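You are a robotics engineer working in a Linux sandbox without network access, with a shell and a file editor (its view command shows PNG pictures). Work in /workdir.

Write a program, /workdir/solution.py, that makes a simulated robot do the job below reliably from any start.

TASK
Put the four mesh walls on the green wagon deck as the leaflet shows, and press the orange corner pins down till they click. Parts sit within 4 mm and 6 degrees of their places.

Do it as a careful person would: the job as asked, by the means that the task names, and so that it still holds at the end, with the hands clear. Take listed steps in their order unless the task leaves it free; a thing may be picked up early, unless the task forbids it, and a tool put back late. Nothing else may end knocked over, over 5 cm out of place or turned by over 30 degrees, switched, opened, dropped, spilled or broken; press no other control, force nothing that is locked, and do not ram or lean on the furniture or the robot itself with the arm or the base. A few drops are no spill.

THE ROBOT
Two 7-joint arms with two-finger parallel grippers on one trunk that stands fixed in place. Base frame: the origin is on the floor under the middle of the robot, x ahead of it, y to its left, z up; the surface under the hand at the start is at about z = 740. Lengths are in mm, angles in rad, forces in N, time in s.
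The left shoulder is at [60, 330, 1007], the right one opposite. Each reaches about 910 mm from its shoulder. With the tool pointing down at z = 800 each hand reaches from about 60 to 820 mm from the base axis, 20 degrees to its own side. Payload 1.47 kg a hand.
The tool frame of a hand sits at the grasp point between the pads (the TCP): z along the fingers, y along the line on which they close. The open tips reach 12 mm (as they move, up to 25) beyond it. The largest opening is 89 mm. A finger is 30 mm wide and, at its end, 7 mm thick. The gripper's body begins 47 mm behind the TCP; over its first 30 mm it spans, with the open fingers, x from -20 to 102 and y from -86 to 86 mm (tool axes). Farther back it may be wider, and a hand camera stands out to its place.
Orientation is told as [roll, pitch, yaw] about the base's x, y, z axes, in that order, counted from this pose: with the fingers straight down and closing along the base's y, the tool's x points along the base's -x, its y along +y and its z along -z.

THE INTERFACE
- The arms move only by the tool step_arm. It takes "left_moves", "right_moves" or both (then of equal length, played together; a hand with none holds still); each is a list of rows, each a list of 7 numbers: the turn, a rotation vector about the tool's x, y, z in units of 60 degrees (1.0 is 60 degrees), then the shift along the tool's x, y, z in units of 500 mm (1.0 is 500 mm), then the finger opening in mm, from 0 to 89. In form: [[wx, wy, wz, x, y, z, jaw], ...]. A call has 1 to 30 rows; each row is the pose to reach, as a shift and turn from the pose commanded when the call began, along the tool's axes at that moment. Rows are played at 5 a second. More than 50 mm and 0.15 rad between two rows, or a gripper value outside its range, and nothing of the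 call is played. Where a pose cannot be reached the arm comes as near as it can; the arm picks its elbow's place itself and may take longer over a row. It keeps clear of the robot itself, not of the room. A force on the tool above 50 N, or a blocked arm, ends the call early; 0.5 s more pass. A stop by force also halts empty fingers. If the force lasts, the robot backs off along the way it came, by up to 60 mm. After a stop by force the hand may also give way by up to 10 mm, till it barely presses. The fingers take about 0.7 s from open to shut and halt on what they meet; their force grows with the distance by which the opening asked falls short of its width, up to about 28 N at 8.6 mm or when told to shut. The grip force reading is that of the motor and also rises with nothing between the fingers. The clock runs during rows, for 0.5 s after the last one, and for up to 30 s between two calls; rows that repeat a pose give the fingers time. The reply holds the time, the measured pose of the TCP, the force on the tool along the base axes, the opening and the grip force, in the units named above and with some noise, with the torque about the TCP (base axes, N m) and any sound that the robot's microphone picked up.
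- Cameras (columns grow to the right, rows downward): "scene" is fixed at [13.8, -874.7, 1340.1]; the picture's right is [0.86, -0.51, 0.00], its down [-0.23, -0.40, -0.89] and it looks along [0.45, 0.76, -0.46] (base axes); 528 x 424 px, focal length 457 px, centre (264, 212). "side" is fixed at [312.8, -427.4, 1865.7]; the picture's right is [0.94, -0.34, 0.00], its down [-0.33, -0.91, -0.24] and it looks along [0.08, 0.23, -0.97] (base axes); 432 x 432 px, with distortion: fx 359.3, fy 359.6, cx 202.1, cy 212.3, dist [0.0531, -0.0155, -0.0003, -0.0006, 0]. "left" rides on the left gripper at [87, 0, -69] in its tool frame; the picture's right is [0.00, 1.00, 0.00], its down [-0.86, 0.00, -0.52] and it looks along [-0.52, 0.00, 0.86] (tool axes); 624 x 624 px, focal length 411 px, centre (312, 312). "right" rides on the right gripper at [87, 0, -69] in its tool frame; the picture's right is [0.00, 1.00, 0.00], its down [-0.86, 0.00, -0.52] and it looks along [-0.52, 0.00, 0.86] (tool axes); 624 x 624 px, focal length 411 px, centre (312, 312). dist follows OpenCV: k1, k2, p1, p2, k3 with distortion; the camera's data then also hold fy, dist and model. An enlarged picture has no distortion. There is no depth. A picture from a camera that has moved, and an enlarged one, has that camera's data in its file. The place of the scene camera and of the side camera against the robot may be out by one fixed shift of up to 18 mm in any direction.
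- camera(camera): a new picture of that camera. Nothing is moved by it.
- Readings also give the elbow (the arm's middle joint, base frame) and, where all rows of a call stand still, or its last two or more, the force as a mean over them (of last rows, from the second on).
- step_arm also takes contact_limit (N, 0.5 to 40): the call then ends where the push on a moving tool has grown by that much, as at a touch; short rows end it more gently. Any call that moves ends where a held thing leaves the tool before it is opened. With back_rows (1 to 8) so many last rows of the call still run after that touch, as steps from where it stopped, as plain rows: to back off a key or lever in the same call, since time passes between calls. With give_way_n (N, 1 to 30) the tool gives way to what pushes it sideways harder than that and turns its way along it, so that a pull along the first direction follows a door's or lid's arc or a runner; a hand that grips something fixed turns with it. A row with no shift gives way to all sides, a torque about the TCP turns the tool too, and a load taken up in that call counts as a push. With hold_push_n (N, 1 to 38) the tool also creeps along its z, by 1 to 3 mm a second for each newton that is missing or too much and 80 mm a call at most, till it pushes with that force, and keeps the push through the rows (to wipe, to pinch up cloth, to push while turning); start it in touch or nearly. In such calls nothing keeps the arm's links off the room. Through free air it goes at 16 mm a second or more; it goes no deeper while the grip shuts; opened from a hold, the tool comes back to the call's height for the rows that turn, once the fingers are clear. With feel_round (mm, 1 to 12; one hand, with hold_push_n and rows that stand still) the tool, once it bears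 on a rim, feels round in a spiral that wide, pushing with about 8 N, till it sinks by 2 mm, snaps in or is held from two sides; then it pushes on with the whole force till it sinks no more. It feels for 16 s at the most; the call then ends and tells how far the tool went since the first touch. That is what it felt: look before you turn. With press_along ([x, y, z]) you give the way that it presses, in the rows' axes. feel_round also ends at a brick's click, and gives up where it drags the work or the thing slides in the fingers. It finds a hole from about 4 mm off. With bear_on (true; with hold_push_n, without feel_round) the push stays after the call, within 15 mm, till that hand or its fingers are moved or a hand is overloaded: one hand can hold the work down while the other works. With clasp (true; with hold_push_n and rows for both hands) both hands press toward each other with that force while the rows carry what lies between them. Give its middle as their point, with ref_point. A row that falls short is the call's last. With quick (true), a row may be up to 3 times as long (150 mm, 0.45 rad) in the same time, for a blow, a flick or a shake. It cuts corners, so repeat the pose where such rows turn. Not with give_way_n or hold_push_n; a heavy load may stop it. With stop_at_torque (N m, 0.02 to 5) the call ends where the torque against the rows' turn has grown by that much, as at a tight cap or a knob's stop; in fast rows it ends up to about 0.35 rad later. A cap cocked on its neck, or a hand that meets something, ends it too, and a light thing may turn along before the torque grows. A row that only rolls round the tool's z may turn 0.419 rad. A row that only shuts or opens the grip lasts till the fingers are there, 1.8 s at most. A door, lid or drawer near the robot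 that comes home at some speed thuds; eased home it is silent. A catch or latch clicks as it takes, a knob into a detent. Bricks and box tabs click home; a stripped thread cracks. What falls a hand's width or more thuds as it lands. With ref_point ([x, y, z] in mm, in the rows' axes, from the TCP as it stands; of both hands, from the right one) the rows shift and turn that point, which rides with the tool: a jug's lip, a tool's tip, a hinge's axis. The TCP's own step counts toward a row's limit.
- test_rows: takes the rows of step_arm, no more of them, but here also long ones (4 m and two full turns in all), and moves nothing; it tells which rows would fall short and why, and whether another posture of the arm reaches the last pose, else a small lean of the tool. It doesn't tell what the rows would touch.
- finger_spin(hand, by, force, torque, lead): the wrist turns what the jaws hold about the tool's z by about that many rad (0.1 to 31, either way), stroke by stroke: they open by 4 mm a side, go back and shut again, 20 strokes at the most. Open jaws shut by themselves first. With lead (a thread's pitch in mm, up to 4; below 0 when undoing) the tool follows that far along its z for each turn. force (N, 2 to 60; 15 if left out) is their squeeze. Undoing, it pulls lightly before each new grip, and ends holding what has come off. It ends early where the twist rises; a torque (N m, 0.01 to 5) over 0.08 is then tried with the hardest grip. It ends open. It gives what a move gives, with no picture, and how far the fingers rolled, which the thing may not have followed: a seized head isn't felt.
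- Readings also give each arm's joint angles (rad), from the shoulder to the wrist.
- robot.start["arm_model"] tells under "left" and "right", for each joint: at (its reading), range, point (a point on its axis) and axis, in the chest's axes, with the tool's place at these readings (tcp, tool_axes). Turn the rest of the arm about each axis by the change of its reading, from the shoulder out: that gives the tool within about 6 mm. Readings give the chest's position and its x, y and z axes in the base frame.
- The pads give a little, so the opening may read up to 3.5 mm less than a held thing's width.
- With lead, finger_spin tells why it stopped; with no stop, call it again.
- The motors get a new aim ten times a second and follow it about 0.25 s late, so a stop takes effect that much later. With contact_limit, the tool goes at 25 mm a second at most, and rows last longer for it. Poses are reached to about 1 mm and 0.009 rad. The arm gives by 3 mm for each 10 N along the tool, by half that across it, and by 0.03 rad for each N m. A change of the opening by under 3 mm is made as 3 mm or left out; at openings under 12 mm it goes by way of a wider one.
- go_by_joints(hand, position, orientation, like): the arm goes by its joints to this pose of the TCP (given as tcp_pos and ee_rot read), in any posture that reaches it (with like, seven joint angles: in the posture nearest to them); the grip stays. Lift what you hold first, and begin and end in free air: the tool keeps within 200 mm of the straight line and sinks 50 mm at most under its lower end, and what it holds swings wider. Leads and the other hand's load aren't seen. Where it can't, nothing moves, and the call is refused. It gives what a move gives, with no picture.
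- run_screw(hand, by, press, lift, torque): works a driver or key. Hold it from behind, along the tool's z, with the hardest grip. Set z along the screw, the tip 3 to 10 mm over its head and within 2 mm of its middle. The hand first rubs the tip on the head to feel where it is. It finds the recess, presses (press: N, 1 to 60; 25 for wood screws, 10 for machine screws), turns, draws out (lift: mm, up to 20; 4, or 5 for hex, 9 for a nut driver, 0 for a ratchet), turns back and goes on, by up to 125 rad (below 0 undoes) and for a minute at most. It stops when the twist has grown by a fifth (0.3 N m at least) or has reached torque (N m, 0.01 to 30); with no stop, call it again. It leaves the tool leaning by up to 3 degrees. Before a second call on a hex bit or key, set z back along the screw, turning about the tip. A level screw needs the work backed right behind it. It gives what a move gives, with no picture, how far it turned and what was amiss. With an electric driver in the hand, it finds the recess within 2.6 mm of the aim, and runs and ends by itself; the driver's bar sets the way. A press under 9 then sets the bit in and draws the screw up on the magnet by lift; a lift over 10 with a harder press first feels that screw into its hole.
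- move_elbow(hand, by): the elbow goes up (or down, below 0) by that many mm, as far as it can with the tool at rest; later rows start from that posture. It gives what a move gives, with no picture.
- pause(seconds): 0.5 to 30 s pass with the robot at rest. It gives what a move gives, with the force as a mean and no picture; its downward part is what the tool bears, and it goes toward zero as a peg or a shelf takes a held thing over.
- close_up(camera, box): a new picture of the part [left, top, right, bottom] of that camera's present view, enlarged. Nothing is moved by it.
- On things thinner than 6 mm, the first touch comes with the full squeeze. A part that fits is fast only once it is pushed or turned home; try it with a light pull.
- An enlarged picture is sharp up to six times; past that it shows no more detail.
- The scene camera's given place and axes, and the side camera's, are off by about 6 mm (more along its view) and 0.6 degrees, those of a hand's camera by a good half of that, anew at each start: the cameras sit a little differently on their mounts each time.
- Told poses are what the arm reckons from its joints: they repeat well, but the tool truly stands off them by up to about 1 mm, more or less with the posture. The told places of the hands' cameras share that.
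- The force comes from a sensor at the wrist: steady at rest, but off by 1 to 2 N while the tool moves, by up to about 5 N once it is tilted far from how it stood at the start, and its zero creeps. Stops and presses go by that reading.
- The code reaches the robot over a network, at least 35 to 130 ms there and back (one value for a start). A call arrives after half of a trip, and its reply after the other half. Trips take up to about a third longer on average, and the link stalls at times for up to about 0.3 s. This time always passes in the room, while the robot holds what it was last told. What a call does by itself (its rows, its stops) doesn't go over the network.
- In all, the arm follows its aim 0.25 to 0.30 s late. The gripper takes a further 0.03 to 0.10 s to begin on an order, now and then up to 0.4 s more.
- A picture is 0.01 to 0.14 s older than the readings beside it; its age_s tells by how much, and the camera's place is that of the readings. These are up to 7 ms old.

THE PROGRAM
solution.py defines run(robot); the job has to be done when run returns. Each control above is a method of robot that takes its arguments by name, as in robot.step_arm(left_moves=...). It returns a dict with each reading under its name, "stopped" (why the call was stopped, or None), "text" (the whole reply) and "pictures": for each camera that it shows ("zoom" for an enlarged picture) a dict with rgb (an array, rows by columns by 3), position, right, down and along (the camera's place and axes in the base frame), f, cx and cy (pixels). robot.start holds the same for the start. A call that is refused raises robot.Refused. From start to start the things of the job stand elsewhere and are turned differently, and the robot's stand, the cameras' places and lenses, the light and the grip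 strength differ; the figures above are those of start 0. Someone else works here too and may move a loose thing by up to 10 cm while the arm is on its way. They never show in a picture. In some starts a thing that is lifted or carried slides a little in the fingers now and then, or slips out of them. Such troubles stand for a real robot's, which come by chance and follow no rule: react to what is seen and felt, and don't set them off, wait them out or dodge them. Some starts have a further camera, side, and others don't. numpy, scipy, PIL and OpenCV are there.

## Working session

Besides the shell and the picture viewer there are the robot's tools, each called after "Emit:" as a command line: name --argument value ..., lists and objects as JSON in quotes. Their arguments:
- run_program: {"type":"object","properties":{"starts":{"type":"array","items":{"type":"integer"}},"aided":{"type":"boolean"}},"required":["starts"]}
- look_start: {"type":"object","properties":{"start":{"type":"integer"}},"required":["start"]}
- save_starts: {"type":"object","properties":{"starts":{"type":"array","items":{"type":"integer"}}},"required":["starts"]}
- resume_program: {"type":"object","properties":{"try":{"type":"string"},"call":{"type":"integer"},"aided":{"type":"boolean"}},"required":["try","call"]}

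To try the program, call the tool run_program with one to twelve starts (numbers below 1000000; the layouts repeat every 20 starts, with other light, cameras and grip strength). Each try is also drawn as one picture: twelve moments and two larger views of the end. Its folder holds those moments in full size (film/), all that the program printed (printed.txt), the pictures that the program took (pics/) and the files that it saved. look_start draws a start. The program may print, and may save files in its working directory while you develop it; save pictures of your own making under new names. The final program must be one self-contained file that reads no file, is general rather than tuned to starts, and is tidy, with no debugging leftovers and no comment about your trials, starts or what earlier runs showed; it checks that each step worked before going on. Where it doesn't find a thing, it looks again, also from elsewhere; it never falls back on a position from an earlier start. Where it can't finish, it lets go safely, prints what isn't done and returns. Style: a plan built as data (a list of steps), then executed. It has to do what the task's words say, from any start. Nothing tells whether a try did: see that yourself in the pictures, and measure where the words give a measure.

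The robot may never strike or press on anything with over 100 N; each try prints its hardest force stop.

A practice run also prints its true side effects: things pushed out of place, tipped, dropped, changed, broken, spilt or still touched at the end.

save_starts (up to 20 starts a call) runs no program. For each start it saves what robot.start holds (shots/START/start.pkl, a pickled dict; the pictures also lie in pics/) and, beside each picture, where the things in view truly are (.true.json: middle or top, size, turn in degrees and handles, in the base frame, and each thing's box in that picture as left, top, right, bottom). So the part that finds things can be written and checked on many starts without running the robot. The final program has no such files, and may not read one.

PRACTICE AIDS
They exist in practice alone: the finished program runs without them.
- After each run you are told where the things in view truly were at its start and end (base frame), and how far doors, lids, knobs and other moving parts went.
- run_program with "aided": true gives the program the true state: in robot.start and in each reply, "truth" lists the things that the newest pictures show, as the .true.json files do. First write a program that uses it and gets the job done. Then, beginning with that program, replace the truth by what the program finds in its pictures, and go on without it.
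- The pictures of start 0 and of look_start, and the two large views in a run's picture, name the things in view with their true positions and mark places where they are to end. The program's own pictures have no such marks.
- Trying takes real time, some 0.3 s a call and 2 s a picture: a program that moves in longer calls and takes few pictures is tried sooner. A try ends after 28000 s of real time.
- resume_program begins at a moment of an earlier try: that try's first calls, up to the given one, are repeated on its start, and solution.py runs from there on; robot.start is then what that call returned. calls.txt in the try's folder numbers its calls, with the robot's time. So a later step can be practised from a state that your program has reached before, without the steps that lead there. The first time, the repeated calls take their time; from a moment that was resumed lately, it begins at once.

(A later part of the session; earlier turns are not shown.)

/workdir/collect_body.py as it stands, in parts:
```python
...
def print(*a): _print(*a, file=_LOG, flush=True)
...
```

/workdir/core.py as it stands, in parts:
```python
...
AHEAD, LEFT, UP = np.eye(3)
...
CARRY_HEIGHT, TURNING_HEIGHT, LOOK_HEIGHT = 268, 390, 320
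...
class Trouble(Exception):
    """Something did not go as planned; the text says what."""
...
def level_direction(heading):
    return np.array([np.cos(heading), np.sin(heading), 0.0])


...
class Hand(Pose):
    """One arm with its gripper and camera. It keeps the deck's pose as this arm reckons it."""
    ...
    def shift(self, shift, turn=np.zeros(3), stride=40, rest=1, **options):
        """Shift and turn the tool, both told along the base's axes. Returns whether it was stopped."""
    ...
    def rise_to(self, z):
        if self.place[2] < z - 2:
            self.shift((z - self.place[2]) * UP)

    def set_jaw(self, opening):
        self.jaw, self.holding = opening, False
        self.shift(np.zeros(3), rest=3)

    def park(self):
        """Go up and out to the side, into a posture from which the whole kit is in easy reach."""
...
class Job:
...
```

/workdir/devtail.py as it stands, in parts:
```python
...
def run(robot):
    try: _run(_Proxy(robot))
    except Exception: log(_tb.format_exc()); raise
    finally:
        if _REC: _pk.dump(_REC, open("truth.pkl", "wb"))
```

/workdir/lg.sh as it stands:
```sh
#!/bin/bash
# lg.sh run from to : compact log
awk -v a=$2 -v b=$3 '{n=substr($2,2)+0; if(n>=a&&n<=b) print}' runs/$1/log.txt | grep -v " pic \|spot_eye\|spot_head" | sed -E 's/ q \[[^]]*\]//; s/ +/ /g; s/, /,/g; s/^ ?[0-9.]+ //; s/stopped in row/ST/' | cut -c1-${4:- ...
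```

Emit:
resume_program --try "051_start72" --call 247

```text
start 72: the program ran to its end; ended at 502 s after 89 calls; force stops 0; side effects: none; picture: runs/054_start72/film.png
truly, at the start (base frame, mm): short mesh end middle [369.0, 335.0, 811.0], turned 0.0 degrees; long mesh side middle [551.0, 270.0, 811.0], turned -90.0 degrees; short mesh end middle [369.0, -235.0, 811.0], turned 0.0 degrees; long mesh side middle [551.0, -170.0, 811.0], turned -90.0 degrees; corner pin middle [308.0, 415.0, 819.0], turned -90.0 degrees; corner pin middle [398.0, 415.0, 819.0], turned -90.0 degrees; corner pin middle [308.0, -315.0, 819.0], turned -90.0 degrees; corner pin middle [398.0, -315.0, 819.0], turned -90.0 degrees; wagon deck middle [374.0, 50.0, 762.0], turned -90.0 degrees; wagon bed kit board middle [403.0, 50.0, 768.0], turned -90.0 degrees
truly, at the end (base frame, mm): short mesh end middle [375.0, 250.0, 813.0], turned 0.0 degrees; long mesh side middle [489.0, 50.0, 813.0], turned -90.0 degrees; short mesh end middle [374.0, -150.0, 813.0], turned 0.0 degrees; long mesh side middle [259.0, 50.0, 813.0], turned -90.0 degrees; corner pin middle [308.0, 415.0, 819.0], turned -90.0 degrees; corner pin middle [398.0, 415.0, 819.0], turned -90.0 degrees; corner pin middle [308.0, -315.0, 819.0], turned -90.0 degrees; corner pin middle [398.0, -315.0, 819.0], turned -90.0 degrees
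the near long side True 502.1 89
```

```bash
cd /workdir && ./lg.sh 054_start72 0 290 200 | grep -v "w 8[89]\|truth\|go_b\| step "
```

```text
#2 STEP the near long side
#6 pinpoint (.,[548.93,34.15,872.11],[1.0,-0.0,0.0],.) -> None
#6 sight (WNone,.,P([548.9,-165.8,872.1] [180.0,0.0,90.0])) -> None
#24 climb 0.327
#24 climb 0.062
#24 climb 0.065
#24 fit_wall ([9],.,[548.93,-165.85,822.11],[9]) -> None
#42 climb 0.615
#42 climb 0.177
#42 climb 0.182
#42 fit_wall ([9],.,[372.43,50.22,821.45],[9]) -> P([268.2,52.3,856.7] [172.7,-2.3,90.0])
#60 climb 0.567
#60 climb 0.246
#60 climb 0.232
#60 fit_wall ([9],.,[274.54,54.34,807.13],[9]) -> P([265.7,50.7,889.1] [178.9,-0.3,89.8])
#62 fit_deck ((.),P([372.4,50.2,771.5] [0.0,0.0,-0.1]),[-2.93,0.99,-2.41,-0.0,-0.01,-0.0],10,[10]) -> (P([372.4,50.2,771.5] [0.0,0.0,-0.1]),[-2.93,0.99,-2.41,-0.0,-0.01,-0.0],0)
#62 choose_grip (.,.,WNone) -> (Grip(P([0.0,0.0,14.0] [0.0,0.0,0.0])),P([265.7,50.7,889.1] [178.9,-0.3,89.8]))
#68 grasp (.,P([265.9,50.8,875.1] [178.9,-0.3,89.8]),12,32,0) -> None
#72 held_wall_depth (.,.) -> -12.25
#75 held_wall_depth (.,.) -> -7.00
#77 lower_wall (.,.,WP([0.9,0.0,-15.4] [0.0,0.0,0.0]),P([257.4,50.4,871.5] [180.0,0.0,89.9])) -> True
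#83 pinpoint (.,[257.19,-149.64,871.45],[1.0,-0.0,0.0],.) -> [257.07,-149.18,871.46]
#87 pinpoint (.,[257.67,250.36,871.45],[1.0,-0.0,0.0],.) -> [257.54,250.1,871.33]
#87 sight (WP([0.9,0.0,-15.4] [0.0,0.0,0.0]),.,P([257.4,50.4,871.5] [180.0,0.0,89.9])) -> P([257.3,50.5,871.4] [180.0,0.0,89.9])
#87 carry_out (.,the near long side) -> True
```

```bash
cd /workdir
cat > drops2.py <<'E'


# ======== practice only: drop one wall on purpose, then let the program recover it ========
class _Done(Exception): pass
_S = {}
_co3 = Job.carry_out
def _co4(self, step):
    _S["n"] = _S.get("n", -1) + 1
    if _S["n"] not in _S["todo"]: return True
    ok = _co3(self, step)
    if _S["n"] == _S["which"]:
        step.hand.park(); print(step.text, ok, _T[0], _N[0]); raise _Done
    return ok
Job.carry_out = _co4
_carry = Hand.carry_over
def _carry2(self, pose, height=CARRY_HEIGHT):
    rng = _S["rng"]
    if _S["n"] != _S["which"] or _S.get("done"): return _carry(self, pose, height)
    _S["done"] = True
    self.holding = False
    if _S["mode"] < _MODES[0]:
        self.shift(rng.uniform(70, 130) * UP + rng.uniform(2, 4.5) * level_direction(rng.uniform(0, 7)), rng.normal(0, 0.004, 3))
    elif _S["mode"] < _MODES[1]:
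        self.shift(rng.uniform(50, 100) * UP)
        self.shift(rng.uniform(10, 25) * AHEAD, rng.uniform(0.05, 0.2) * LEFT)
    else:
        self.rise_to(self.deck.place[2] + CARRY_HEIGHT)
        self.shift(np.append((pose.place - self.place)[:2] * rng.uniform(0.15, 1.0), 0))
    self.set_jaw(16)
    raise Trouble("dropped on purpose, mode %.2f, call %d" % (_S["mode"], _N[0]))
Hand.carry_over = _carry2
_run2 = run
def run(robot):
    rng = _S["rng"] = np.random.default_rng(int(np.asarray(robot.start["pictures"]["scene"]["rgb"]).sum()))
    _S["which"], _S["mode"] = rng.choice(_WHICH), rng.random()
    _S["todo"] = range(_S["which"] + 1)
    try: _run2(robot)
    except _Done: pass
_MODES, _WHICH = (0, 0.6), (2, 3)
E
sed -i 's/    except Exception: log(_tb.format_exc()); raise/    except Exception as e: log(_tb.format_exc()) if type(e).__name__ != "_Done" else 0; raise/' devtail.py
cat core.py devtail.py drops2.py > solution.py
```

```text
(no output)
```

Emit:
run_program --starts '[0,5,6,9,14,16,2,12]'

```text
start 0: the program ran to its end; ended at 408 s after 247 calls; force stops 0; side effects: none; picture: runs/055_start0/film.png
truly, at the start (base frame, mm): short mesh end middle [419.0, 185.0, 811.0], turned 0.0 degrees; long mesh side middle [601.0, 120.0, 811.0], turned -90.0 degrees; short mesh end middle [419.0, -385.0, 811.0], turned 0.0 degrees; long mesh side middle [601.0, -320.0, 811.0], turned -90.0 degrees; corner pin middle [358.0, 265.0, 819.0], turned -90.0 degrees; corner pin middle [448.0, 265.0, 819.0], turned -90.0 degrees; corner pin middle [358.0, -465.0, 819.0], turned -90.0 degrees; corner pin middle [448.0, -465.0, 819.0], turned -90.0 degrees; wagon deck middle [424.0, -100.0, 762.0], turned -90.0 degrees; wagon bed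 kit board middle [453.0, -100.0, 768.0], turned -90.0 degrees
truly, at the end (base frame, mm): short mesh end middle [424.0, 100.0, 813.0], turned 0.0 degrees; long mesh side middle [309.0, -100.0, 813.0], turned -90.0 degrees; short mesh end middle [425.0, -300.0, 813.0], turned 0.0 degrees; long mesh side middle [601.0, -320.0, 811.0], turned -90.0 degrees; corner pin middle [358.0, 265.0, 819.0], turned -90.0 degrees; corner pin middle [448.0, 265.0, 819.0], turned -90.0 degrees; corner pin middle [358.0, -465.0, 819.0], turned -90.0 degrees; corner pin middle [448.0, -465.0, 819.0], turned -90.0 degrees
the near long side: dropped on purpose, mode 0.00, call 131
the near long side True 408.4 247

start 5: the program ran to its end; ended at 451 s after 289 calls; force stops 0; side effects: none; picture: runs/055_start5/film.png
truly, at the start (base frame, mm): short mesh end middle [419.0, 385.0, 811.0], turned 0.0 degrees; long mesh side middle [601.0, 320.0, 811.0], turned -90.0 degrees; short mesh end middle [419.0, -185.0, 811.0], turned 0.0 degrees; long mesh side middle [601.0, -120.0, 811.0], turned -90.0 degrees; corner pin middle [358.0, 465.0, 819.0], turned -90.0 degrees; corner pin middle [448.0, 465.0, 819.0], turned -90.0 degrees; corner pin middle [358.0, -265.0, 819.0], turned -90.0 degrees; corner pin middle [448.0, -265.0, 819.0], turned -90.0 degrees; wagon deck middle [424.0, 100.0, 762.0], turned -90.0 degrees; wagon bed kit board middle [453.0, 100.0, 768.0], turned -90.0 degrees
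truly, at the end (base frame, mm): short mesh end middle [424.0, 300.0, 813.0], turned 0.0 degrees; long mesh side middle [539.0, 101.0, 813.0], turned -90.0 degrees; short mesh end middle [424.0, -100.0, 813.0], turned 0.0 degrees; long mesh side middle [308.0, 100.0, 813.0], turned -90.0 degrees; corner pin middle [358.0, 465.0, 819.0], turned -90.0 degrees; corner pin middle [448.0, 465.0, 819.0], turned -90.0 degrees; corner pin middle [358.0, -265.0, 819.0], turned -90.0 degrees; corner pin middle [448.0, -265.0, 819.0], turned -90.0 degrees
the near long side: dropped on purpose, mode 0.43, call 167
the near long side True 450.6 289

start 6: the program ran to its end; ended at 630 s after 394 calls; force stops 0; side effects: wg side was dropped, not set down; picture: runs/055_start6/film.png
truly, at the start (base frame, mm): short mesh end middle [369.0, 385.0, 811.0], turned 0.0 degrees; long mesh side middle [551.0, 320.0, 811.0], turned -90.0 degrees; short mesh end middle [369.0, -185.0, 811.0], turned 0.0 degrees; long mesh side middle [551.0, -120.0, 811.0], turned -90.0 degrees; corner pin middle [308.0, 465.0, 819.0], turned -90.0 degrees; corner pin middle [398.0, 465.0, 819.0], turned -90.0 degrees; corner pin middle [308.0, -265.0, 819.0], turned -90.0 degrees; corner pin middle [398.0, -265.0, 819.0], turned -90.0 degrees; wagon deck middle [374.0, 100.0, 762.0], turned -90.0 degrees; wagon bed kit board middle [403.0, 100.0, 768.0], turned -90.0 degrees
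truly, at the end (base frame, mm): short mesh end middle [374.0, 301.0, 813.0], turned 0.0 degrees; long mesh side middle [489.0, 101.0, 813.0], turned -90.0 degrees; short mesh end middle [374.0, -99.0, 813.0], turned 0.0 degrees; long mesh side middle [551.0, -120.0, 811.0], turned -90.0 degrees; corner pin middle [308.0, 465.0, 819.0], turned -90.0 degrees; corner pin middle [398.0, 465.0, 819.0], turned -90.0 degrees; corner pin middle [308.0, -265.0, 819.0], turned -90.0 degrees; corner pin middle [398.0, -265.0, 819.0], turned -90.0 degrees
the far long side: dropped on purpose, mode 0.32, call 125
the far long side: it slipped out of the fingers
the far long side: it slipped out of the fingers
the far long side: it slipped out of the fingers
the far long side: it slipped out of the fingers
the far long side: it slipped out of the fingers
the far long side True 629.8 394

start 9: the program ran to its end; ended at 320 s after 199 calls; force stops 0; side effects: none; picture: runs/055_start9/film.png
truly, at the start (base frame, mm): short mesh end middle [369.0, 185.0, 811.0], turned 0.0 degrees; long mesh side middle [551.0, 120.0, 811.0], turned -90.0 degrees; short mesh end middle [369.0, -385.0, 811.0], turned 0.0 degrees; long mesh side middle [551.0, -320.0, 811.0], turned -90.0 degrees; corner pin middle [308.0, 265.0, 819.0], turned -90.0 degrees; corner pin middle [398.0, 265.0, 819.0], turned -90.0 degrees; corner pin middle [308.0, -465.0, 819.0], turned -90.0 degrees; corner pin middle [398.0, -465.0, 819.0], turned -90.0 degrees; wagon deck middle [374.0, -100.0, 762.0], turned -90.0 degrees; wagon bed kit board middle [403.0, -100.0, 768.0], turned -90.0 degrees
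truly, at the end (base frame, mm): short mesh end middle [374.0, 100.0, 813.0], turned 0.0 degrees; long mesh side middle [259.0, -100.0, 813.0], turned -90.0 degrees; short mesh end middle [375.0, -300.0, 813.0], turned 0.0 degrees; long mesh side middle [489.0, -100.0, 813.0], turned -90.0 degrees; corner pin middle [308.0, 265.0, 819.0], turned -90.0 degrees; corner pin middle [398.0, 265.0, 819.0], turned -90.0 degrees; corner pin middle [308.0, -465.0, 819.0], turned -90.0 degrees; corner pin middle [398.0, -465.0, 819.0], turned -90.0 degrees
the far long side: dropped on purpose, mode 0.35, call 161
the far long side True 320.3 199

start 14: the program ran to its end; ended at 354 s after 235 calls; force stops 0; side effects: none; picture: runs/055_start14/film.png
truly, at the start (base frame, mm): short mesh end middle [469.0, 335.0, 811.0], turned 0.0 degrees; long mesh side middle [651.0, 270.0, 811.0], turned -90.0 degrees; short mesh end middle [469.0, -235.0, 811.0], turned 0.0 degrees; long mesh side middle [651.0, -170.0, 811.0], turned -90.0 degrees; corner pin middle [408.0, 415.0, 819.0], turned -90.0 degrees; corner pin middle [498.0, 415.0, 819.0], turned -90.0 degrees; corner pin middle [408.0, -315.0, 819.0], turned -90.0 degrees; corner pin middle [498.0, -315.0, 819.0], turned -90.0 degrees; wagon deck middle [474.0, 50.0, 762.0], turned -90.0 degrees; wagon bed kit board middle [503.0, 50.0, 768.0], turned -90.0 degrees
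truly, at the end (base frame, mm): short mesh end middle [474.0, 250.0, 813.0], turned 0.0 degrees; long mesh side middle [589.0, 51.0, 813.0], turned -90.0 degrees; short mesh end middle [473.0, -150.0, 813.0], turned 0.0 degrees; long mesh side middle [359.0, 50.0, 813.0], turned -90.0 degrees; corner pin middle [408.0, 415.0, 819.0], turned -90.0 degrees; corner pin middle [498.0, 415.0, 819.0], turned -90.0 degrees; corner pin middle [408.0, -315.0, 819.0], turned -90.0 degrees; corner pin middle [498.0, -315.0, 819.0], turned -90.0 degrees
the near long side: dropped on purpose, mode 0.41, call 172
the near long side True 353.5 235

start 16: the program ran to its end; ended at 340 s after 236 calls; force stops 0; side effects: none; picture: runs/055_start16/film.png
truly, at the start (base frame, mm): short mesh end middle [469.0, 235.0, 811.0], turned 0.0 degrees; long mesh side middle [651.0, 170.0, 811.0], turned -90.0 degrees; short mesh end middle [469.0, -335.0, 811.0], turned 0.0 degrees; long mesh side middle [651.0, -270.0, 811.0], turned -90.0 degrees; corner pin middle [408.0, 315.0, 819.0], turned -90.0 degrees; corner pin middle [498.0, 315.0, 819.0], turned -90.0 degrees; corner pin middle [408.0, -415.0, 819.0], turned -90.0 degrees; corner pin middle [498.0, -415.0, 819.0], turned -90.0 degrees; wagon deck middle [474.0, -50.0, 762.0], turned -90.0 degrees; wagon bed kit board middle [503.0, -50.0, 768.0], turned -90.0 degrees
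truly, at the end (base frame, mm): short mesh end middle [474.0, 150.0, 813.0], turned 0.0 degrees; long mesh side middle [359.0, -49.0, 813.0], turned -90.0 degrees; short mesh end middle [475.0, -250.0, 813.0], turned 0.0 degrees; long mesh side middle [651.0, -270.0, 811.0], turned -90.0 degrees; corner pin middle [408.0, 315.0, 819.0], turned -90.0 degrees; corner pin middle [498.0, 315.0, 819.0], turned -90.0 degrees; corner pin middle [408.0, -415.0, 819.0], turned -90.0 degrees; corner pin middle [498.0, -415.0, 819.0], turned -90.0 degrees
the near long side: dropped on purpose, mode 0.80, call 136
the near long side True 340.2 236

start 2: the program ran to its end; ended at 419 s after 268 calls; force stops 0; side effects: none; picture: runs/055_start2/film.png
truly, at the start (base frame, mm): short mesh end middle [369.0, 285.0, 811.0], turned 0.0 degrees; long mesh side middle [551.0, 220.0, 811.0], turned -90.0 degrees; short mesh end middle [369.0, -285.0, 811.0], turned 0.0 degrees; long mesh side middle [551.0, -220.0, 811.0], turned -90.0 degrees; corner pin middle [308.0, 365.0, 819.0], turned -90.0 degrees; corner pin middle [398.0, 365.0, 819.0], turned -90.0 degrees; corner pin middle [308.0, -365.0, 819.0], turned -90.0 degrees; corner pin middle [398.0, -365.0, 819.0], turned -90.0 degrees; wagon deck middle [374.0, 0.0, 762.0], turned -90.0 degrees; wagon bed kit board middle [403.0, 0.0, 768.0], turned -90.0 degrees
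truly, at the end (base frame, mm): short mesh end middle [374.0, 201.0, 813.0], turned 0.0 degrees; long mesh side middle [489.0, 1.0, 813.0], turned -90.0 degrees; short mesh end middle [374.0, -199.0, 813.0], turned 0.0 degrees; long mesh side middle [259.0, 0.0, 813.0], turned -90.0 degrees; corner pin middle [308.0, 365.0, 819.0], turned -90.0 degrees; corner pin middle [398.0, 365.0, 819.0], turned -90.0 degrees; corner pin middle [308.0, -365.0, 819.0], turned -90.0 degrees; corner pin middle [398.0, -365.0, 819.0], turned -90.0 degrees
the near long side: dropped on purpose, mode 0.23, call 165
the near long side True 418.7 268

start 12: the program ran to its end; ended at 404 s after 277 calls; force stops 0; side effects: none; picture: runs/055_start12/film.png
truly, at the start (base frame, mm): short mesh end middle [369.0, 335.0, 811.0], turned 0.0 degrees; long mesh side middle [551.0, 270.0, 811.0], turned -90.0 degrees; short mesh end middle [369.0, -235.0, 811.0], turned 0.0 degrees; long mesh side middle [551.0, -170.0, 811.0], turned -90.0 degrees; corner pin middle [308.0, 415.0, 819.0], turned -90.0 degrees; corner pin middle [398.0, 415.0, 819.0], turned -90.0 degrees; corner pin middle [308.0, -315.0, 819.0], turned -90.0 degrees; corner pin middle [398.0, -315.0, 819.0], turned -90.0 degrees; wagon deck middle [374.0, 50.0, 762.0], turned -90.0 degrees; wagon bed kit board middle [403.0, 50.0, 768.0], turned -90.0 degrees
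truly, at the end (base frame, mm): short mesh end middle [373.0, 250.0, 813.0], turned 0.0 degrees; long mesh side middle [489.0, 50.0, 813.0], turned -90.0 degrees; short mesh end middle [374.0, -150.0, 813.0], turned 0.0 degrees; long mesh side middle [259.0, 51.0, 813.0], turned -90.0 degrees; corner pin middle [308.0, 415.0, 819.0], turned -90.0 degrees; corner pin middle [398.0, 415.0, 819.0], turned -90.0 degrees; corner pin middle [308.0, -315.0, 819.0], turned -90.0 degrees; corner pin middle [398.0, -315.0, 819.0], turned -90.0 degrees
the right short end: it slipped out of the fingers
the near long side: dropped on purpose, mode 0.95, call 179
the near long side True 403.8 277
```

```bash
cd /workdir && for s in 0 5 9 14 16 2 12; do echo == $s; grep "choose_grip\|SHORT" runs/055_start$s/log.txt | tail -n +3 | cut -c1-190; done; ./lg.sh 055_start6 124 394 170 | grep -v "w 8[89]\|truth\|go_b\|climb\|fit_deck\|pinpoint"
```

```text
== 0
 190.7 #120 choose_grip (., ., WNone) -> (Grip(P([0.0, 0.0, 14.0] [0.0, 0.0, 0.0])), P([601.3, 120.7, 869.6] [180.0, 0.0, -89.9]))
 243.1 #160 SHORT left P([769.5, -52.3, 1070.7] [180.0, -17.2, -30.0]) by [-85.   1.  -1.] [-0. -0. -0.]
 265.1 #175 choose_grip (., ., WP([0.5, 0.0, -13.5] [0.0, 0.0, 0.0])) -> (Grip(P([0.0, 24.0, 94.0] [90.0, 0.0, 0.0])), P([744.1, 121.6, 749.4] [91.5, -0.1, -90.0]))
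== 5
 181.6 #122 choose_grip (., ., WNone) -> (Grip(P([0.0, 0.0, 14.0] [0.0, 0.0, 0.0])), P([600.4, 320.1, 870.0] [-180.0, 0.0, -90.0]))
 235.6 #157 choose_grip (., ., WNone) -> (Grip(P([0.0, 0.0, 14.0] [0.0, 0.0, 0.0])), P([600.1, -120.2, 869.5] [180.0, 0.0, 90.1]))
 285.3 #192 SHORT right P([768.3, 54.6, 1070.7] [180.0, -17.2, 30.0]) by [-53. -57.  -1.] [ 0.  0. -0.]
 307.6 #211 choose_grip (., ., WP([0.1, 0.0, -14.1] [0.0, 0.0, 0.0])) -> (Grip(P([0.0, -24.0, 94.0] [-90.0, 0.0, 0.0])), P([742.3, -119.1, 749.6] [-91.9, -0.1, 90.1]))
== 9
 187.2 #118 choose_grip (., ., WNone) -> (Grip(P([0.0, 0.0, 14.0] [0.0, 0.0, 0.0])), P([550.8, 121.8, 869.5] [180.0, 0.0, -89.9]))
 246.8 #153 choose_grip (., ., WNone) -> (Grip(P([0.0, 0.0, 14.0] [0.0, 0.0, 0.0])), P([550.5, -319.0, 870.1] [180.0, 0.0, 90.0]))
 277.5 #173 choose_grip (., ., WP([-0.5, 0.0, -14.5] [0.0, 0.0, 0.0])) -> (Grip(P([0.0, 0.0, 14.0] [0.0, 0.0, 0.0])), P([551.0, -319.4, 870.1] [-180.0, 0.0, 90.0]))
== 14
 183.8 #123 SHORT left P([588.8, -23.4, 1129.2] [180.0, 0.0, -90.0]) by [ -3.   9. -14.] [ 0.02  0.02 -0.15]
 183.8 #124 choose_grip (., ., WNone) -> (Grip(P([0.0, 0.0, 14.0] [0.0, 0.0, 0.0])), P([650.7, 269.9, 870.4] [180.0, 0.0, -90.0]))
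 240.0 #163 choose_grip (., ., WNone) -> (Grip(P([0.0, 0.0, 14.0] [0.0, 0.0, 0.0])), P([651.4, -169.8, 871.4] [180.0, 0.0, 89.9]))
 280.9 #195 SHORT right P([727.3, 3.7, 1070.6] [180.0, -17.2, 30.0]) by [-17.   2.  -1.] [ 0.   -0.    0.03]
 288.4 #198 choose_grip (., ., WP([-0.0, 0.0, -14.1] [0.0, 0.0, 0.0])) -> (Grip(P([-20.0, 0.0, 14.0] [0.0, 0.0, 0.0])), P([595.0, -172.5, 869.2] [148.9, -1.8, 89.2]))
== 16
 187.5 #127 choose_grip (., ., WNone) -> (Grip(P([0.0, 0.0, 14.0] [0.0, 0.0, 0.0])), P([650.9, 169.9, 870.5] [180.0, 0.0, -90.0]))
 225.0 #154 SHORT left P([726.7, -3.7, 1070.7] [180.0, -17.2, -30.0]) by [-2. 25. -1.] [ 0.    0.01 -0.03]
 276.2 #197 choose_grip (., ., WP([-0.2, 0.0, -14.1] [0.0, 0.0, 0.0])) -> (Grip(P([0.0, 0.0, 14.0] [0.0, 0.0, 0.0])), P([478.1, 10.0, 928.0] [-180.0, 19.5, -89.5]))
== 2
 178.6 #120 choose_grip (., ., WNone) -> (Grip(P([0.0, 0.0, 14.0] [0.0, 0.0, 0.0])), P([552.1, 220.4, 870.7] [180.0, 0.0, -89.9]))
 230.1 #157 choose_grip (., ., WNone) -> (Grip(P([0.0, 0.0, 14.0] [0.0, 0.0, 0.0])), P([551.9, -219.9, 870.2] [180.0, 0.0, 90.0]))
 276.6 #191 choose_grip (., ., WP([0.3, 0.0, -14.0] [0.0, 0.0, 0.0])) -> (Grip(P([0.0, 24.0, 94.0] [90.0, 0.0, 0.0])), P([501.3, -214.3, 772.6] [89.8, -0.0, 86.2]))
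== 12
 152.0 #100 choose_grip (., ., WP([0.2, 0.0, -13.4] [0.0, 0.0, 0.0])) -> (Grip(P([0.0, 0.0, 14.0] [0.0, 0.0, 0.0])), P([368.7, -233.6, 871.0] [180.0, 0.0, -0.1]))
 200.4 #134 choose_grip (., ., WNone) -> (Grip(P([0.0, 0.0, 14.0] [0.0, 0.0, 0.0])), P([550.0, 270.1, 871.0] [-180.0, 0.0, -90.0]))
 251.2 #169 choose_grip (., ., WNone) -> (Grip(P([0.0, 0.0, 14.0] [0.0, 0.0, 0.0])), P([550.3, -169.0, 869.5] [-180.0, 0.0, 90.0]))
 342.9 #240 choose_grip (., ., WP([-0.2, 0.0, -14.1] [0.0, 0.0, 0.0])) -> (Grip(P([0.0, 0.0, 14.0] [0.0, 0.0, 0.0])), P([389.3, -11.9, 928.1] [-179.7, 20.1, 89.7]))
#124 step l [574. 321.2 969. ] [0.174,-0.002,1.566] F [0.6,0.3,-4.1] T [-0.03,0.08,0.01] w 11.7 
#125 step l [574.1 321.3 969.2] [0.178,0.005,1.565] F [0.1,-0.2,-0.1] T [0.03,0.02,-0.02] w 16.0 heard: thud
#126 step l [574. 321.3 969.2] [0.178,0.005,1.565] F [0.0,-0.2,-0.2] T [0.04,0.01,-0.02] w 35.9 
#127 step l [ 573.5 320.7 1002.4] [0.178,0.005,1.565] F [0.3,0.2,0.1] T [-0.02,0.04,0.01] w 35.9 
#131 sight (WP([0.1,0.0,-13.9] [0.0,0.0,0.0]),.,P([550.4,320.0,870.1] [-180.0,0.0,-90.0])) -> None
#149 fit_wall ([9],.,[550.38,319.99,820.05],[9]) -> P([695.8,320.0,747.0] [-90.1,0.0,90.2])
#167 fit_wall ([9],.,[645.78,319.83,746.91],[9]) -> P([695.6,320.1,749.0] [91.5,-0.1,-89.7])
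#169 choose_grip (.,.,WP([0.1,0.0,-13.9] [0.0,0.0,0.0])) -> (Grip(P([0.0,24.0,6.0] [90.0,0.0,0.0])),P([695.6,320.1,749.0] [91.5,-0.1,-89.7]))
#170 step l [685. 320.2 902.1] [-0.028,0.005,1.576] F [0.4,-0.4,0.1] T [0.07,0.06,0.02] w 32.0 
#171 step l [687.7 319.7 832. ] [-0.028,0.005,1.574] F [0.5,-0.6,-0.5] T [0.1,0.07,0.0] w 32.0 
#172 step l [688.8 320.1 780.9] [-0.023,0.002,1.576] F [0.3,-0.5,0.1] T [0.09,0.05,0.0] w 32.0 
#173 step l [688.8 320.5 774. ] [-0.021,0.001,1.576] F [-0.2,-0.3,0.6] T [0.06,0.02,0.0] w 32.0 ST 5 (left hand): the force on the tool changed 
#174 step l [688.7 320.6 774.5] [-0.021,0.001,1.576] F [-1.1,-0.5,2.3] T [0.1,0.01,-0.06] w 12.1 
#174 grasp (.,P([689.0,320.1,772.9] [-178.5,-0.1,-89.7]),12,32,8) -> None
#175 step l [689. 320.4 804.1] [-0.026,0.002,1.576] F [0.5,-0.4,-3.9] T [0.08,-0.1,0.0] w 12.1 
#176 step l [689. 320. 950.8] [-0.026,-0.003,1.575] F [0.4,-0.4,0.0] T [0.07,0.07,0.0] w 0.0 ST 4 (left hand): the held thing left the tool; 
#176 gauge_wall (.,.,WP([0.5,-6.0,25.9] [-90.0,0.0,0.0])) TROUBLE it slipped out of the fingers
#177 step l [689. 320. 950.8] [-0.025,-0.003,1.575] F [0.3,-0.4,0.0] T [0.08,0.05,0.0] w 19.9 
#178 step l [ 689. 320. 1001.3] [-0.026,-0.003,1.574] F [0.2,-0.3,0.0] T [0.04,0.04,0.01] w 19.9 
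#196 fit_wall ([9],.,[645.64,319.88,747.73],[9]) -> P([689.8,321.3,749.2] [91.6,-0.0,-89.8])
#198 choose_grip (.,.,WP([0.5,-6.0,25.9] [-90.0,0.0,0.0])) -> (Grip(P([0.0,24.0,6.0] [90.0,0.0,0.0])),P([689.8,321.3,749.2] [91.6,-0.0,-89.8]))
#199 step l [679.7 321.6 902.1] [-0.026,0.0,1.573] F [0.4,-0.6,0.1] T [0.08,0.05,0.0] w 31.6 
#200 step l [681.7 320.8 833.3] [-0.026,0.0,1.573] F [0.1,0.2,-0.3] T [-0.03,0.03,0.0] w 31.6 
#201 step l [682.7 320.9 780.9] [-0.026,0.0,1.573] F [0.2,-0.8,0.0] T [0.14,0.05,0.0] w 31.6 
#202 step l [683.3 320.9 774. ] [-0.026,0.0,1.573] F [-0.2,-0.2,0.7] T [0.04,0.04,-0.01] w 32.0 ST 5 (left hand): the force on the tool changed 
#203 step l [683.2 320.8 774.5] [-0.026,0.0,1.574] F [0.4,-0.9,0.6] T [0.12,-0.03,0.11] w 12.1 
#203 grasp (.,P([683.1,321.3,773.0] [-178.4,-0.0,-89.8]),12,32,8) -> None
#204 step l [683. 321. 804.5] [-0.033,0.0,1.572] F [0.4,-0.5,-4.0] T [0.08,-0.12,0.0] w 12.1 
#205 step l [683.3 321.7 911.8] [-0.03,0.0,1.573] F [0.6,-0.7,0.0] T [0.11,0.1,0.01] w 0.0 ST 3 (left hand): the held thing left the tool; 
#205 gauge_wall (.,.,WP([-0.5,-6.0,25.6] [-90.0,0.0,0.0])) TROUBLE it slipped out of the fingers
#206 step l [683.2 321.5 911.6] [-0.028,0.0,1.573] F [0.5,-0.6,0.2] T [0.11,0.09,0.01] w 19.9 
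#207 step l [ 683.4 322. 1002.1] [-0.03,0.0,1.573] F [0.2,-0.3,0.1] T [0.05,0.04,0.0] w 19.9 
#225 fit_wall ([9],.,[639.82,321.13,747.81],[9]) -> P([691.6,323.0,748.5] [90.9,-0.1,-90.0])
#227 choose_grip (.,.,WP([-0.5,-6.0,25.6] [-90.0,0.0,0.0])) -> (Grip(P([0.0,24.0,6.0] [90.0,0.0,0.0])),P([691.6,323.0,748.5] [90.9,-0.1,-90.0]))
#228 step l [682.8 324.3 902.3] [-0.016,0.0,1.571] F [0.5,-0.6,0.2] T [0.1,0.1,0.01] w 32.0 
#229 step l [683.7 322.5 832.5] [-0.019,0.005,1.578] F [0.1,-0.4,-0.1] T [0.07,0.02,0.0] w 32.0 
#230 step l [685.5 322.8 779.8] [-0.01,0.002,1.571] F [0.4,-0.3,0.3] T [0.05,0.08,0.0] w 32.0 
#231 step l [685.5 322.6 781.1] [-0.012,0.002,1.571] F [0.3,-0.5,0.0] T [0.07,0.06,0.0] w 32.0 
#232 step l [685.5 322.8 780. ] [-0.012,0.002,1.571] F [0.5,-0.3,0.3] T [0.05,0.09,-0.01] w 32.0 
#233 step l [686.1 323.3 774. ] [-0.01,0.002,1.571] F [0.2,-0.4,0.7] T [0.08,0.09,0.0] w 32.0 ST 5 (left hand): the force on the tool changed 
#234 step l [685.9 323.3 774.5] [-0.01,0.002,1.571] F [0.2,-0.6,0.8] T [0.07,0.01,0.14] w 12.1 
#234 grasp (.,P([685.3,323.0,772.4] [-179.1,-0.1,-90.0]),12,32,8) -> None
#235 step l [685.5 323.2 803.7] [-0.021,0.002,1.571] F [0.4,-0.2,-4.0] T [0.04,-0.09,0.0] w 12.1 
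#236 step l [ 686.2 322.7 1039.8] [-0.017,0.002,1.571] F [0.1,-0.3,-0.1] T [0.05,0.02,-0.01] w 0.0 ST 7 (left hand): the held thing left the tool; heard: thud
#236 gauge_wall (.,.,WP([0.3,-6.0,26.4] [-90.0,0.0,0.0])) TROUBLE it slipped out of the fingers
#237 step l [ 686.2 322.5 1040.2] [-0.017,0.002,1.571] F [0.2,-0.3,0.0] T [0.06,0.04,-0.01] w 19.9 
#255 fit_wall ([9],.,[641.64,322.98,747.67],[9]) -> P([691.2,322.7,749.0] [-91.1,0.1,89.5])
#257 choose_grip (.,.,WP([0.3,-6.0,26.4] [-90.0,0.0,0.0])) -> (Grip(P([0.0,24.0,6.0] [90.0,0.0,0.0])),P([691.2,322.7,749.0] [91.1,-0.1,-90.5]))
#258 step l [682.5 324.4 905. ] [-0.019,-0.002,1.568] F [0.3,-0.3,0.1] T [0.06,0.05,0.01] w 31.6 
#259 step l [683.3 322.9 832.2] [-0.023,0.002,1.557] F [0.3,-0.4,-0.2] T [0.08,0.06,0.02] w 31.6 
#260 step l [684.4 322.8 781.1] [-0.023,0.002,1.557] F [0.5,-0.5,-0.2] T [0.09,0.09,0.0] w 31.6 
#261 step l [684.4 323. 774.2] [-0.021,0.002,1.557] F [0.4,-0.1,0.7] T [0.06,0.12,-0.01] w 31.6 ST 5 (left hand): the force on the tool changed 
#262 step l [684.4 322.9 774.8] [-0.021,0.002,1.559] F [0.7,-1.3,0.3] T [0.05,0.01,0.12] w 12.1 
#262 grasp (.,P([684.8,322.8,772.9] [-178.9,-0.1,-90.5]),12,32,8) -> None
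#263 step l [685.1 323.2 804.8] [-0.021,0.004,1.559] F [0.3,-0.6,-4.3] T [0.09,-0.12,0.01] w 12.1 
#264 step l [ 686. 322.6 1039.6] [-0.016,0.002,1.558] F [0.3,-0.4,0.1] T [0.09,0.05,0.01] w 0.0 ST 7 (left hand): the held thing left the tool; heard: thud
#264 gauge_wall (.,.,WP([0.2,-6.0,25.8] [-90.0,0.0,0.0])) TROUBLE it slipped out of the fingers
#265 step l [ 686.3 322.5 1040. ] [-0.016,0.002,1.557] F [0.0,-0.5,0.2] T [0.1,0.02,0.01] w 19.9 
#283 fit_wall ([9],.,[641.24,323.15,748.07],[9]) -> P([688.8,320.3,749.9] [91.2,-0.1,-90.8])
#285 choose_grip (.,.,WP([0.2,-6.0,25.8] [-90.0,0.0,0.0])) -> (Grip(P([0.0,24.0,6.0] [90.0,0.0,0.0])),P([688.8,320.3,749.9] [91.2,-0.1,-90.8]))
#286 step l [679.4 320.1 903.4] [-0.025,0.002,1.559] F [0.5,-0.4,-0.2] T [0.06,0.07,0.02] w 32.0 
#287 step l [681.2 320.5 834.1] [-0.017,0.002,1.557] F [0.0,-0.4,0.0] T [0.07,0.02,0.01] w 32.0 
#288 step l [682.1 320.3 782.1] [-0.026,0.007,1.557] F [0.3,-0.5,0.0] T [0.08,0.05,0.01] w 32.0 
#289 step l [682. 320.3 781.8] [-0.024,0.007,1.557] F [0.1,-0.5,-0.1] T [0.07,0.04,0.01] w 32.0 
#290 step l [682.1 320.2 782. ] [-0.023,-0.005,1.557] F [0.4,-0.7,0.3] T [0.12,0.07,0.01] w 32.0 
#291 step l [682. 320.1 781.9] [-0.023,-0.005,1.557] F [0.3,-0.5,0.2] T [0.09,0.06,0.01] w 32.0 
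#292 step l [682. 320.2 781.9] [-0.026,0.007,1.557] F [0.5,-0.5,0.2] T [0.09,0.09,0.0] w 32.0 
#293 step l [682.1 320.2 781.8] [-0.017,0.002,1.557] F [0.4,-0.4,0.0] T [0.06,0.07,0.0] w 32.0 
#294 step l [682.3 320.6 774.1] [-0.017,0.002,1.557] F [0.3,-0.3,0.6] T [0.04,0.08,0.01] w 32.0 ST 5 (left hand): the force on the tool changed 
#295 step l [682.2 320.6 774.6] [-0.016,0.002,1.557] F [-1.2,0.0,2.2] T [0.03,-0.03,-0.06] w 12.1 
#295 grasp (.,P([682.3,320.4,773.7] [-178.8,-0.1,-90.8]),12,32,8) -> None
#296 step l [682.2 320.2 803.9] [-0.022,-0.002,1.557] F [0.5,-0.4,-4.0] T [0.07,-0.08,0.01] w 12.1 
#297 step l [ 682.3 320.3 1039.6] [-0.017,-0.002,1.556] F [0.2,-0.3,-0.2] T [0.06,0.04,0.01] w 0.0 ST 7 (left hand): the held thing left the tool; heard: thud,thud
#297 gauge_wall (.,.,WP([0.2,-6.0,25.1] [-90.0,0.0,0.0])) TROUBLE it slipped out of the fingers
#298 step l [ 682.2 320.3 1039.8] [-0.017,-0.004,1.556] F [0.0,-0.4,-0.1] T [0.07,0.03,0.02] w 19.9 
#316 fit_wall ([9],.,[638.8,320.96,748.79],[9]) -> P([684.2,318.4,748.6] [-85.7,0.2,87.1])
#318 choose_grip (.,.,WP([0.2,-6.0,25.1] [-90.0,0.0,0.0])) -> (Grip(P([0.0,24.0,94.0] [90.0,0.0,0.0])),P([684.2,318.4,748.6] [85.7,-0.2,-92.9]))
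#319 step l [602.9 323.1 909.1] [0.072,0.002,1.52] F [0.2,-0.2,0.1] T [0.04,0.04,0.01] w 31.6 
#320 step l [596.4 323.1 838.9] [0.072,0.0,1.518] F [0.4,-0.4,0.2] T [0.07,0.07,0.01] w 31.6 
#321 step l [593.2 323.3 788.1] [0.077,0.009,1.518] F [0.3,-0.1,0.1] T [0.05,0.05,0.01] w 31.6 
#322 step l [593.2 323.3 788.4] [0.077,0.009,1.518] F [0.3,-0.3,0.0] T [0.07,0.05,0.0] w 31.6 
#323 step l [593.3 323.2 787.2] [0.072,0.0,1.52] F [0.4,-0.5,0.2] T [0.08,0.06,0.0] w 31.6 
#324 step l [593.1 323.5 780.5] [0.072,0.001,1.52] F [0.1,-0.3,0.6] T [0.07,0.07,0.0] w 31.6 ST 5 (left hand): the force on the tool changed 
#325 step l [593.1 323.4 781.3] [0.073,0.0,1.52] F [-1.4,0.0,2.0] T [-0.25,0.16,-0.08] w 12.1 
#325 grasp (.,P([592.3,323.1,779.5] [175.7,-0.2,-92.9]),12,32,8) -> None
#326 step l [592.6 323. 810.4] [0.08,0.0,1.52] F [0.3,-0.3,-4.2] T [0.07,0.23,-0.01] w 12.1 
#327 step l [ 591.6 323.2 1039.7] [0.08,0.0,1.52] F [0.5,-0.4,-4.2] T [0.08,0.25,0.0] w 12.1 
#328 step l [ 420.9 49.6 1069.4] [0.004,0.007,-3.14] F [0.2,-0.3,-4.2] T [-0.11,0.05,0.02] w 12.5 
#329 step l [ 420. 49.3 1070.4] [-0.003,-0.004,-3.142] F [0.4,-0.4,-4.2] T [-0.11,0.06,0.02] w 12.5 
#337 fit_wall ((.,.,.,.),.,[420.33,93.38,1044.61],[9]) -> P([420.7,141.5,1026.2] [-78.9,-0.2,179.9])
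#338 gauge_wall (.,.,WP([0.9,-92.0,44.5] [-101.3,-0.0,0.0])) -> None
#339 step l [ 420.9 50.1 1161.4] [-0.003,-0.002,-3.142] F [0.2,0.0,-4.7] T [-0.16,0.04,0.01] w 12.5 
#340 step l [ 310.8 -104.6 1161.7] [0.867,1.559,2.639] F [-0.5,-0.4,-3.4] T [0.22,0.24,0.11] w 12.5 
#341 step l [ 311.3 -104.9 1109.7] [-2.304,1.565,-0.541] F [-0.7,-0.7,-3.8] T [0.18,0.23,0.13] w 12.5 
#343 step r [ 359.2 -130. 1341.4] [0.005,0.006,3.131] F [-0.3,-0.5,0.7] T [0.07,-0.04,0.0] w 55.8 
#344 step r [ 359. -130.8 1282. ] [-0.002,0.007,3.138] F [-0.4,-0.2,0.5] T [0.03,-0.06,0.02] w 55.8 
#345 step r [ 359. -130.9 1282.1] [0.0,0.007,3.138] F [-0.6,-0.8,0.6] T [0.02,-0.06,0.0] w 11.7 
#345 grasp (.,P([359.2,-130.2,1281.9] [179.8,-0.3,-0.3]),12) -> None
#346 step l [ 311.4 -105.1 1109.7] [-2.046,1.56,-0.284] F [-0.1,-0.5,0.3] T [0.06,0.03,0.03] w 60.5 
#347 step l [ 298.4 -41.1 1109.2] [-2.007,1.561,-0.244] F [-0.9,-0.3,0.5] T [0.08,0.03,0.14] w 60.5 
#348 step l [ 299. 89. 1109.2] [-2.229,1.56,-0.461] F [-0.9,-0.5,0.3] T [0.05,0.02,0.14] w 60.5 
#349 hand_over (.,.,WP([50.0,-0.0,171.0] [-180.0,90.0,0.0]),P([171.0,0.0,50.0] [180.0,90.0,0.0]),12) -> None
#350 step r [ 360.1 -129.5 1280.9] [0.0,0.0,-1.572] F [-0.2,-0.3,0.5] T [0.05,-0.02,0.02] w 11.3 
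#351 step r [ 360. -130.3 1281.4] [0.0,0.0,-1.572] F [-0.2,-0.2,0.5] T [0.02,-0.02,0.01] w 11.3 
#352 step l [ 360. 100. 1109.2] [-1.14,1.571,0.435] F [-0.5,0.1,0.1] T [0.03,0.03,0.07] w 60.5 
#353 step l [ 358.2 -34.4 1109.6] [-1.061,1.571,0.503] F [-0.5,-0.4,0.2] T [0.05,0.03,0.09] w 56.6 
#354 step l [ 361. -94.4 1110.9] [-1.011,1.571,0.553] F [-0.4,0.0,0.2] T [0.03,0.02,0.07] w 56.6 
#355 step l [ 359.9 -94.2 1111.1] [-0.894,1.571,0.679] F [-0.5,-0.1,0.0] T [0.02,0.02,0.08] w 56.6 
#356 step l [ 359.9 -93.9 1109.8] [-0.906,1.571,0.667] F [-0.2,-0.2,0.0] T [0.01,0.03,0.05] w 56.6 
#357 step l [ 359.9 -93.9 1109.9] [-0.956,1.571,0.616] F [-0.2,-0.2,0.0] T [0.02,0.03,0.04] w 56.6 
#358 step l [ 359.9 -94. 1109.9] [-1.122,1.569,0.451] F [-0.7,-0.2,0.2] T [0.03,0.0,0.02] w 11.3 
#358 grasp (.,P([360.0,-94.3,1110.4] [89.9,-90.0,0.0]),12) -> None
#359 step r [ 360. -130.1 1281.2] [-0.007,-0.002,-1.564] F [-0.3,-0.3,0.5] T [0.06,-0.04,0.01] w 59.7 
#360 step r [ 359.8 -130. 1343. ] [-0.004,0.0,-1.564] F [-0.5,-0.2,0.4] T [0.04,-0.07,0.02] w 59.7 
#361 step r [ 359.1 -260.3 1346.2] [-0.003,0.0,-1.566] F [-0.3,-0.1,0.5] T [0.01,-0.05,0.03] w 59.7 
#362 hand_over (.,.,WP([0.0,0.0,-14.0] [0.0,0.0,0.0]),P([0.0,0.0,14.0] [0.0,0.0,0.0]),12) -> None
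#363 step l [ 359.9 -94.5 1162.1] [-1.18,1.566,0.393] F [-0.5,-0.1,-4.0] T [0.2,0.02,0.05] w 11.3 
#364 step l [ 420.6 50.1 1162. ] [0.004,0.002,3.138] F [-0.2,-0.5,-4.1] T [0.11,-0.02,0.02] w 11.3 
#365 step l [ 418.9 50.8 1069.6] [0.0,-0.005,3.138] F [0.2,-0.3,-4.0] T [0.06,0.04,0.01] w 11.3 
#373 fit_wall ((.,.,.,.),.,[418.72,50.8,1033.6],[9]) -> P([419.1,51.2,1084.3] [-179.7,-0.0,0.1])
#374 gauge_wall (.,.,WP([0.1,-0.0,-14.7] [0.0,0.3,0.0])) -> None
#375 step l [ 488.2 100.7 1040.1] [0.0,-0.007,1.581] F [0.1,-0.7,-3.7] T [0.11,0.02,0.01] w 11.3 
#376 held_wall_depth (.,.) -> -13.75
#377 step l [487.6 101.4 968.2] [0.0,-0.007,1.572] F [0.1,-0.6,-4.3] T [0.1,0.02,0.02] w 11.7 
#378 step l [487.1 100.3 968. ] [0.0,-0.007,1.572] F [0.1,-0.3,-4.3] T [0.06,0.02,0.02] w 11.7 
#379 step l [487.4 100.4 885. ] [0.0,-0.007,1.572] F [-0.1,-0.3,-3.5] T [0.07,0.0,0.03] w 11.7 
#380 held_wall_depth (.,.) -> -8.25
#381 step l [487.8 100. 890.2] [-0.002,-0.007,1.572] F [0.0,-0.4,-3.7] T [0.07,0.01,0.0] w 11.7 
#382 step l [487.9 99.5 863.6] [-0.004,-0.004,1.573] F [1.0,-1.8,-2.7] T [0.23,0.0,0.07] w 11.7 ST 9 (left hand): the force on the tool changed 
#382 lower_wall (.,.,WP([0.1,-0.0,-14.7] [0.0,0.3,0.0]),P([487.5,100.3,871.7] [180.0,0.0,-90.0])) -> True
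#383 step l [487.8 99.5 863.5] [-0.002,-0.004,1.573] F [0.2,-0.6,0.2] T [0.11,0.04,0.01] w 32.0 
#384 step l [ 487.4 99.8 1001.7] [-0.004,-0.004,1.573] F [0.0,-0.5,0.2] T [0.09,0.01,0.01] w 32.0 
#392 sight (WP([0.1,-0.0,-14.7] [0.0,0.3,0.0]),.,P([487.5,100.3,871.7] [180.0,0.0,-90.0])) -> P([488.1,100.2,872.2] [-180.0,0.0,90.1])
#392 carry_out (.,the far long side) -> True
```

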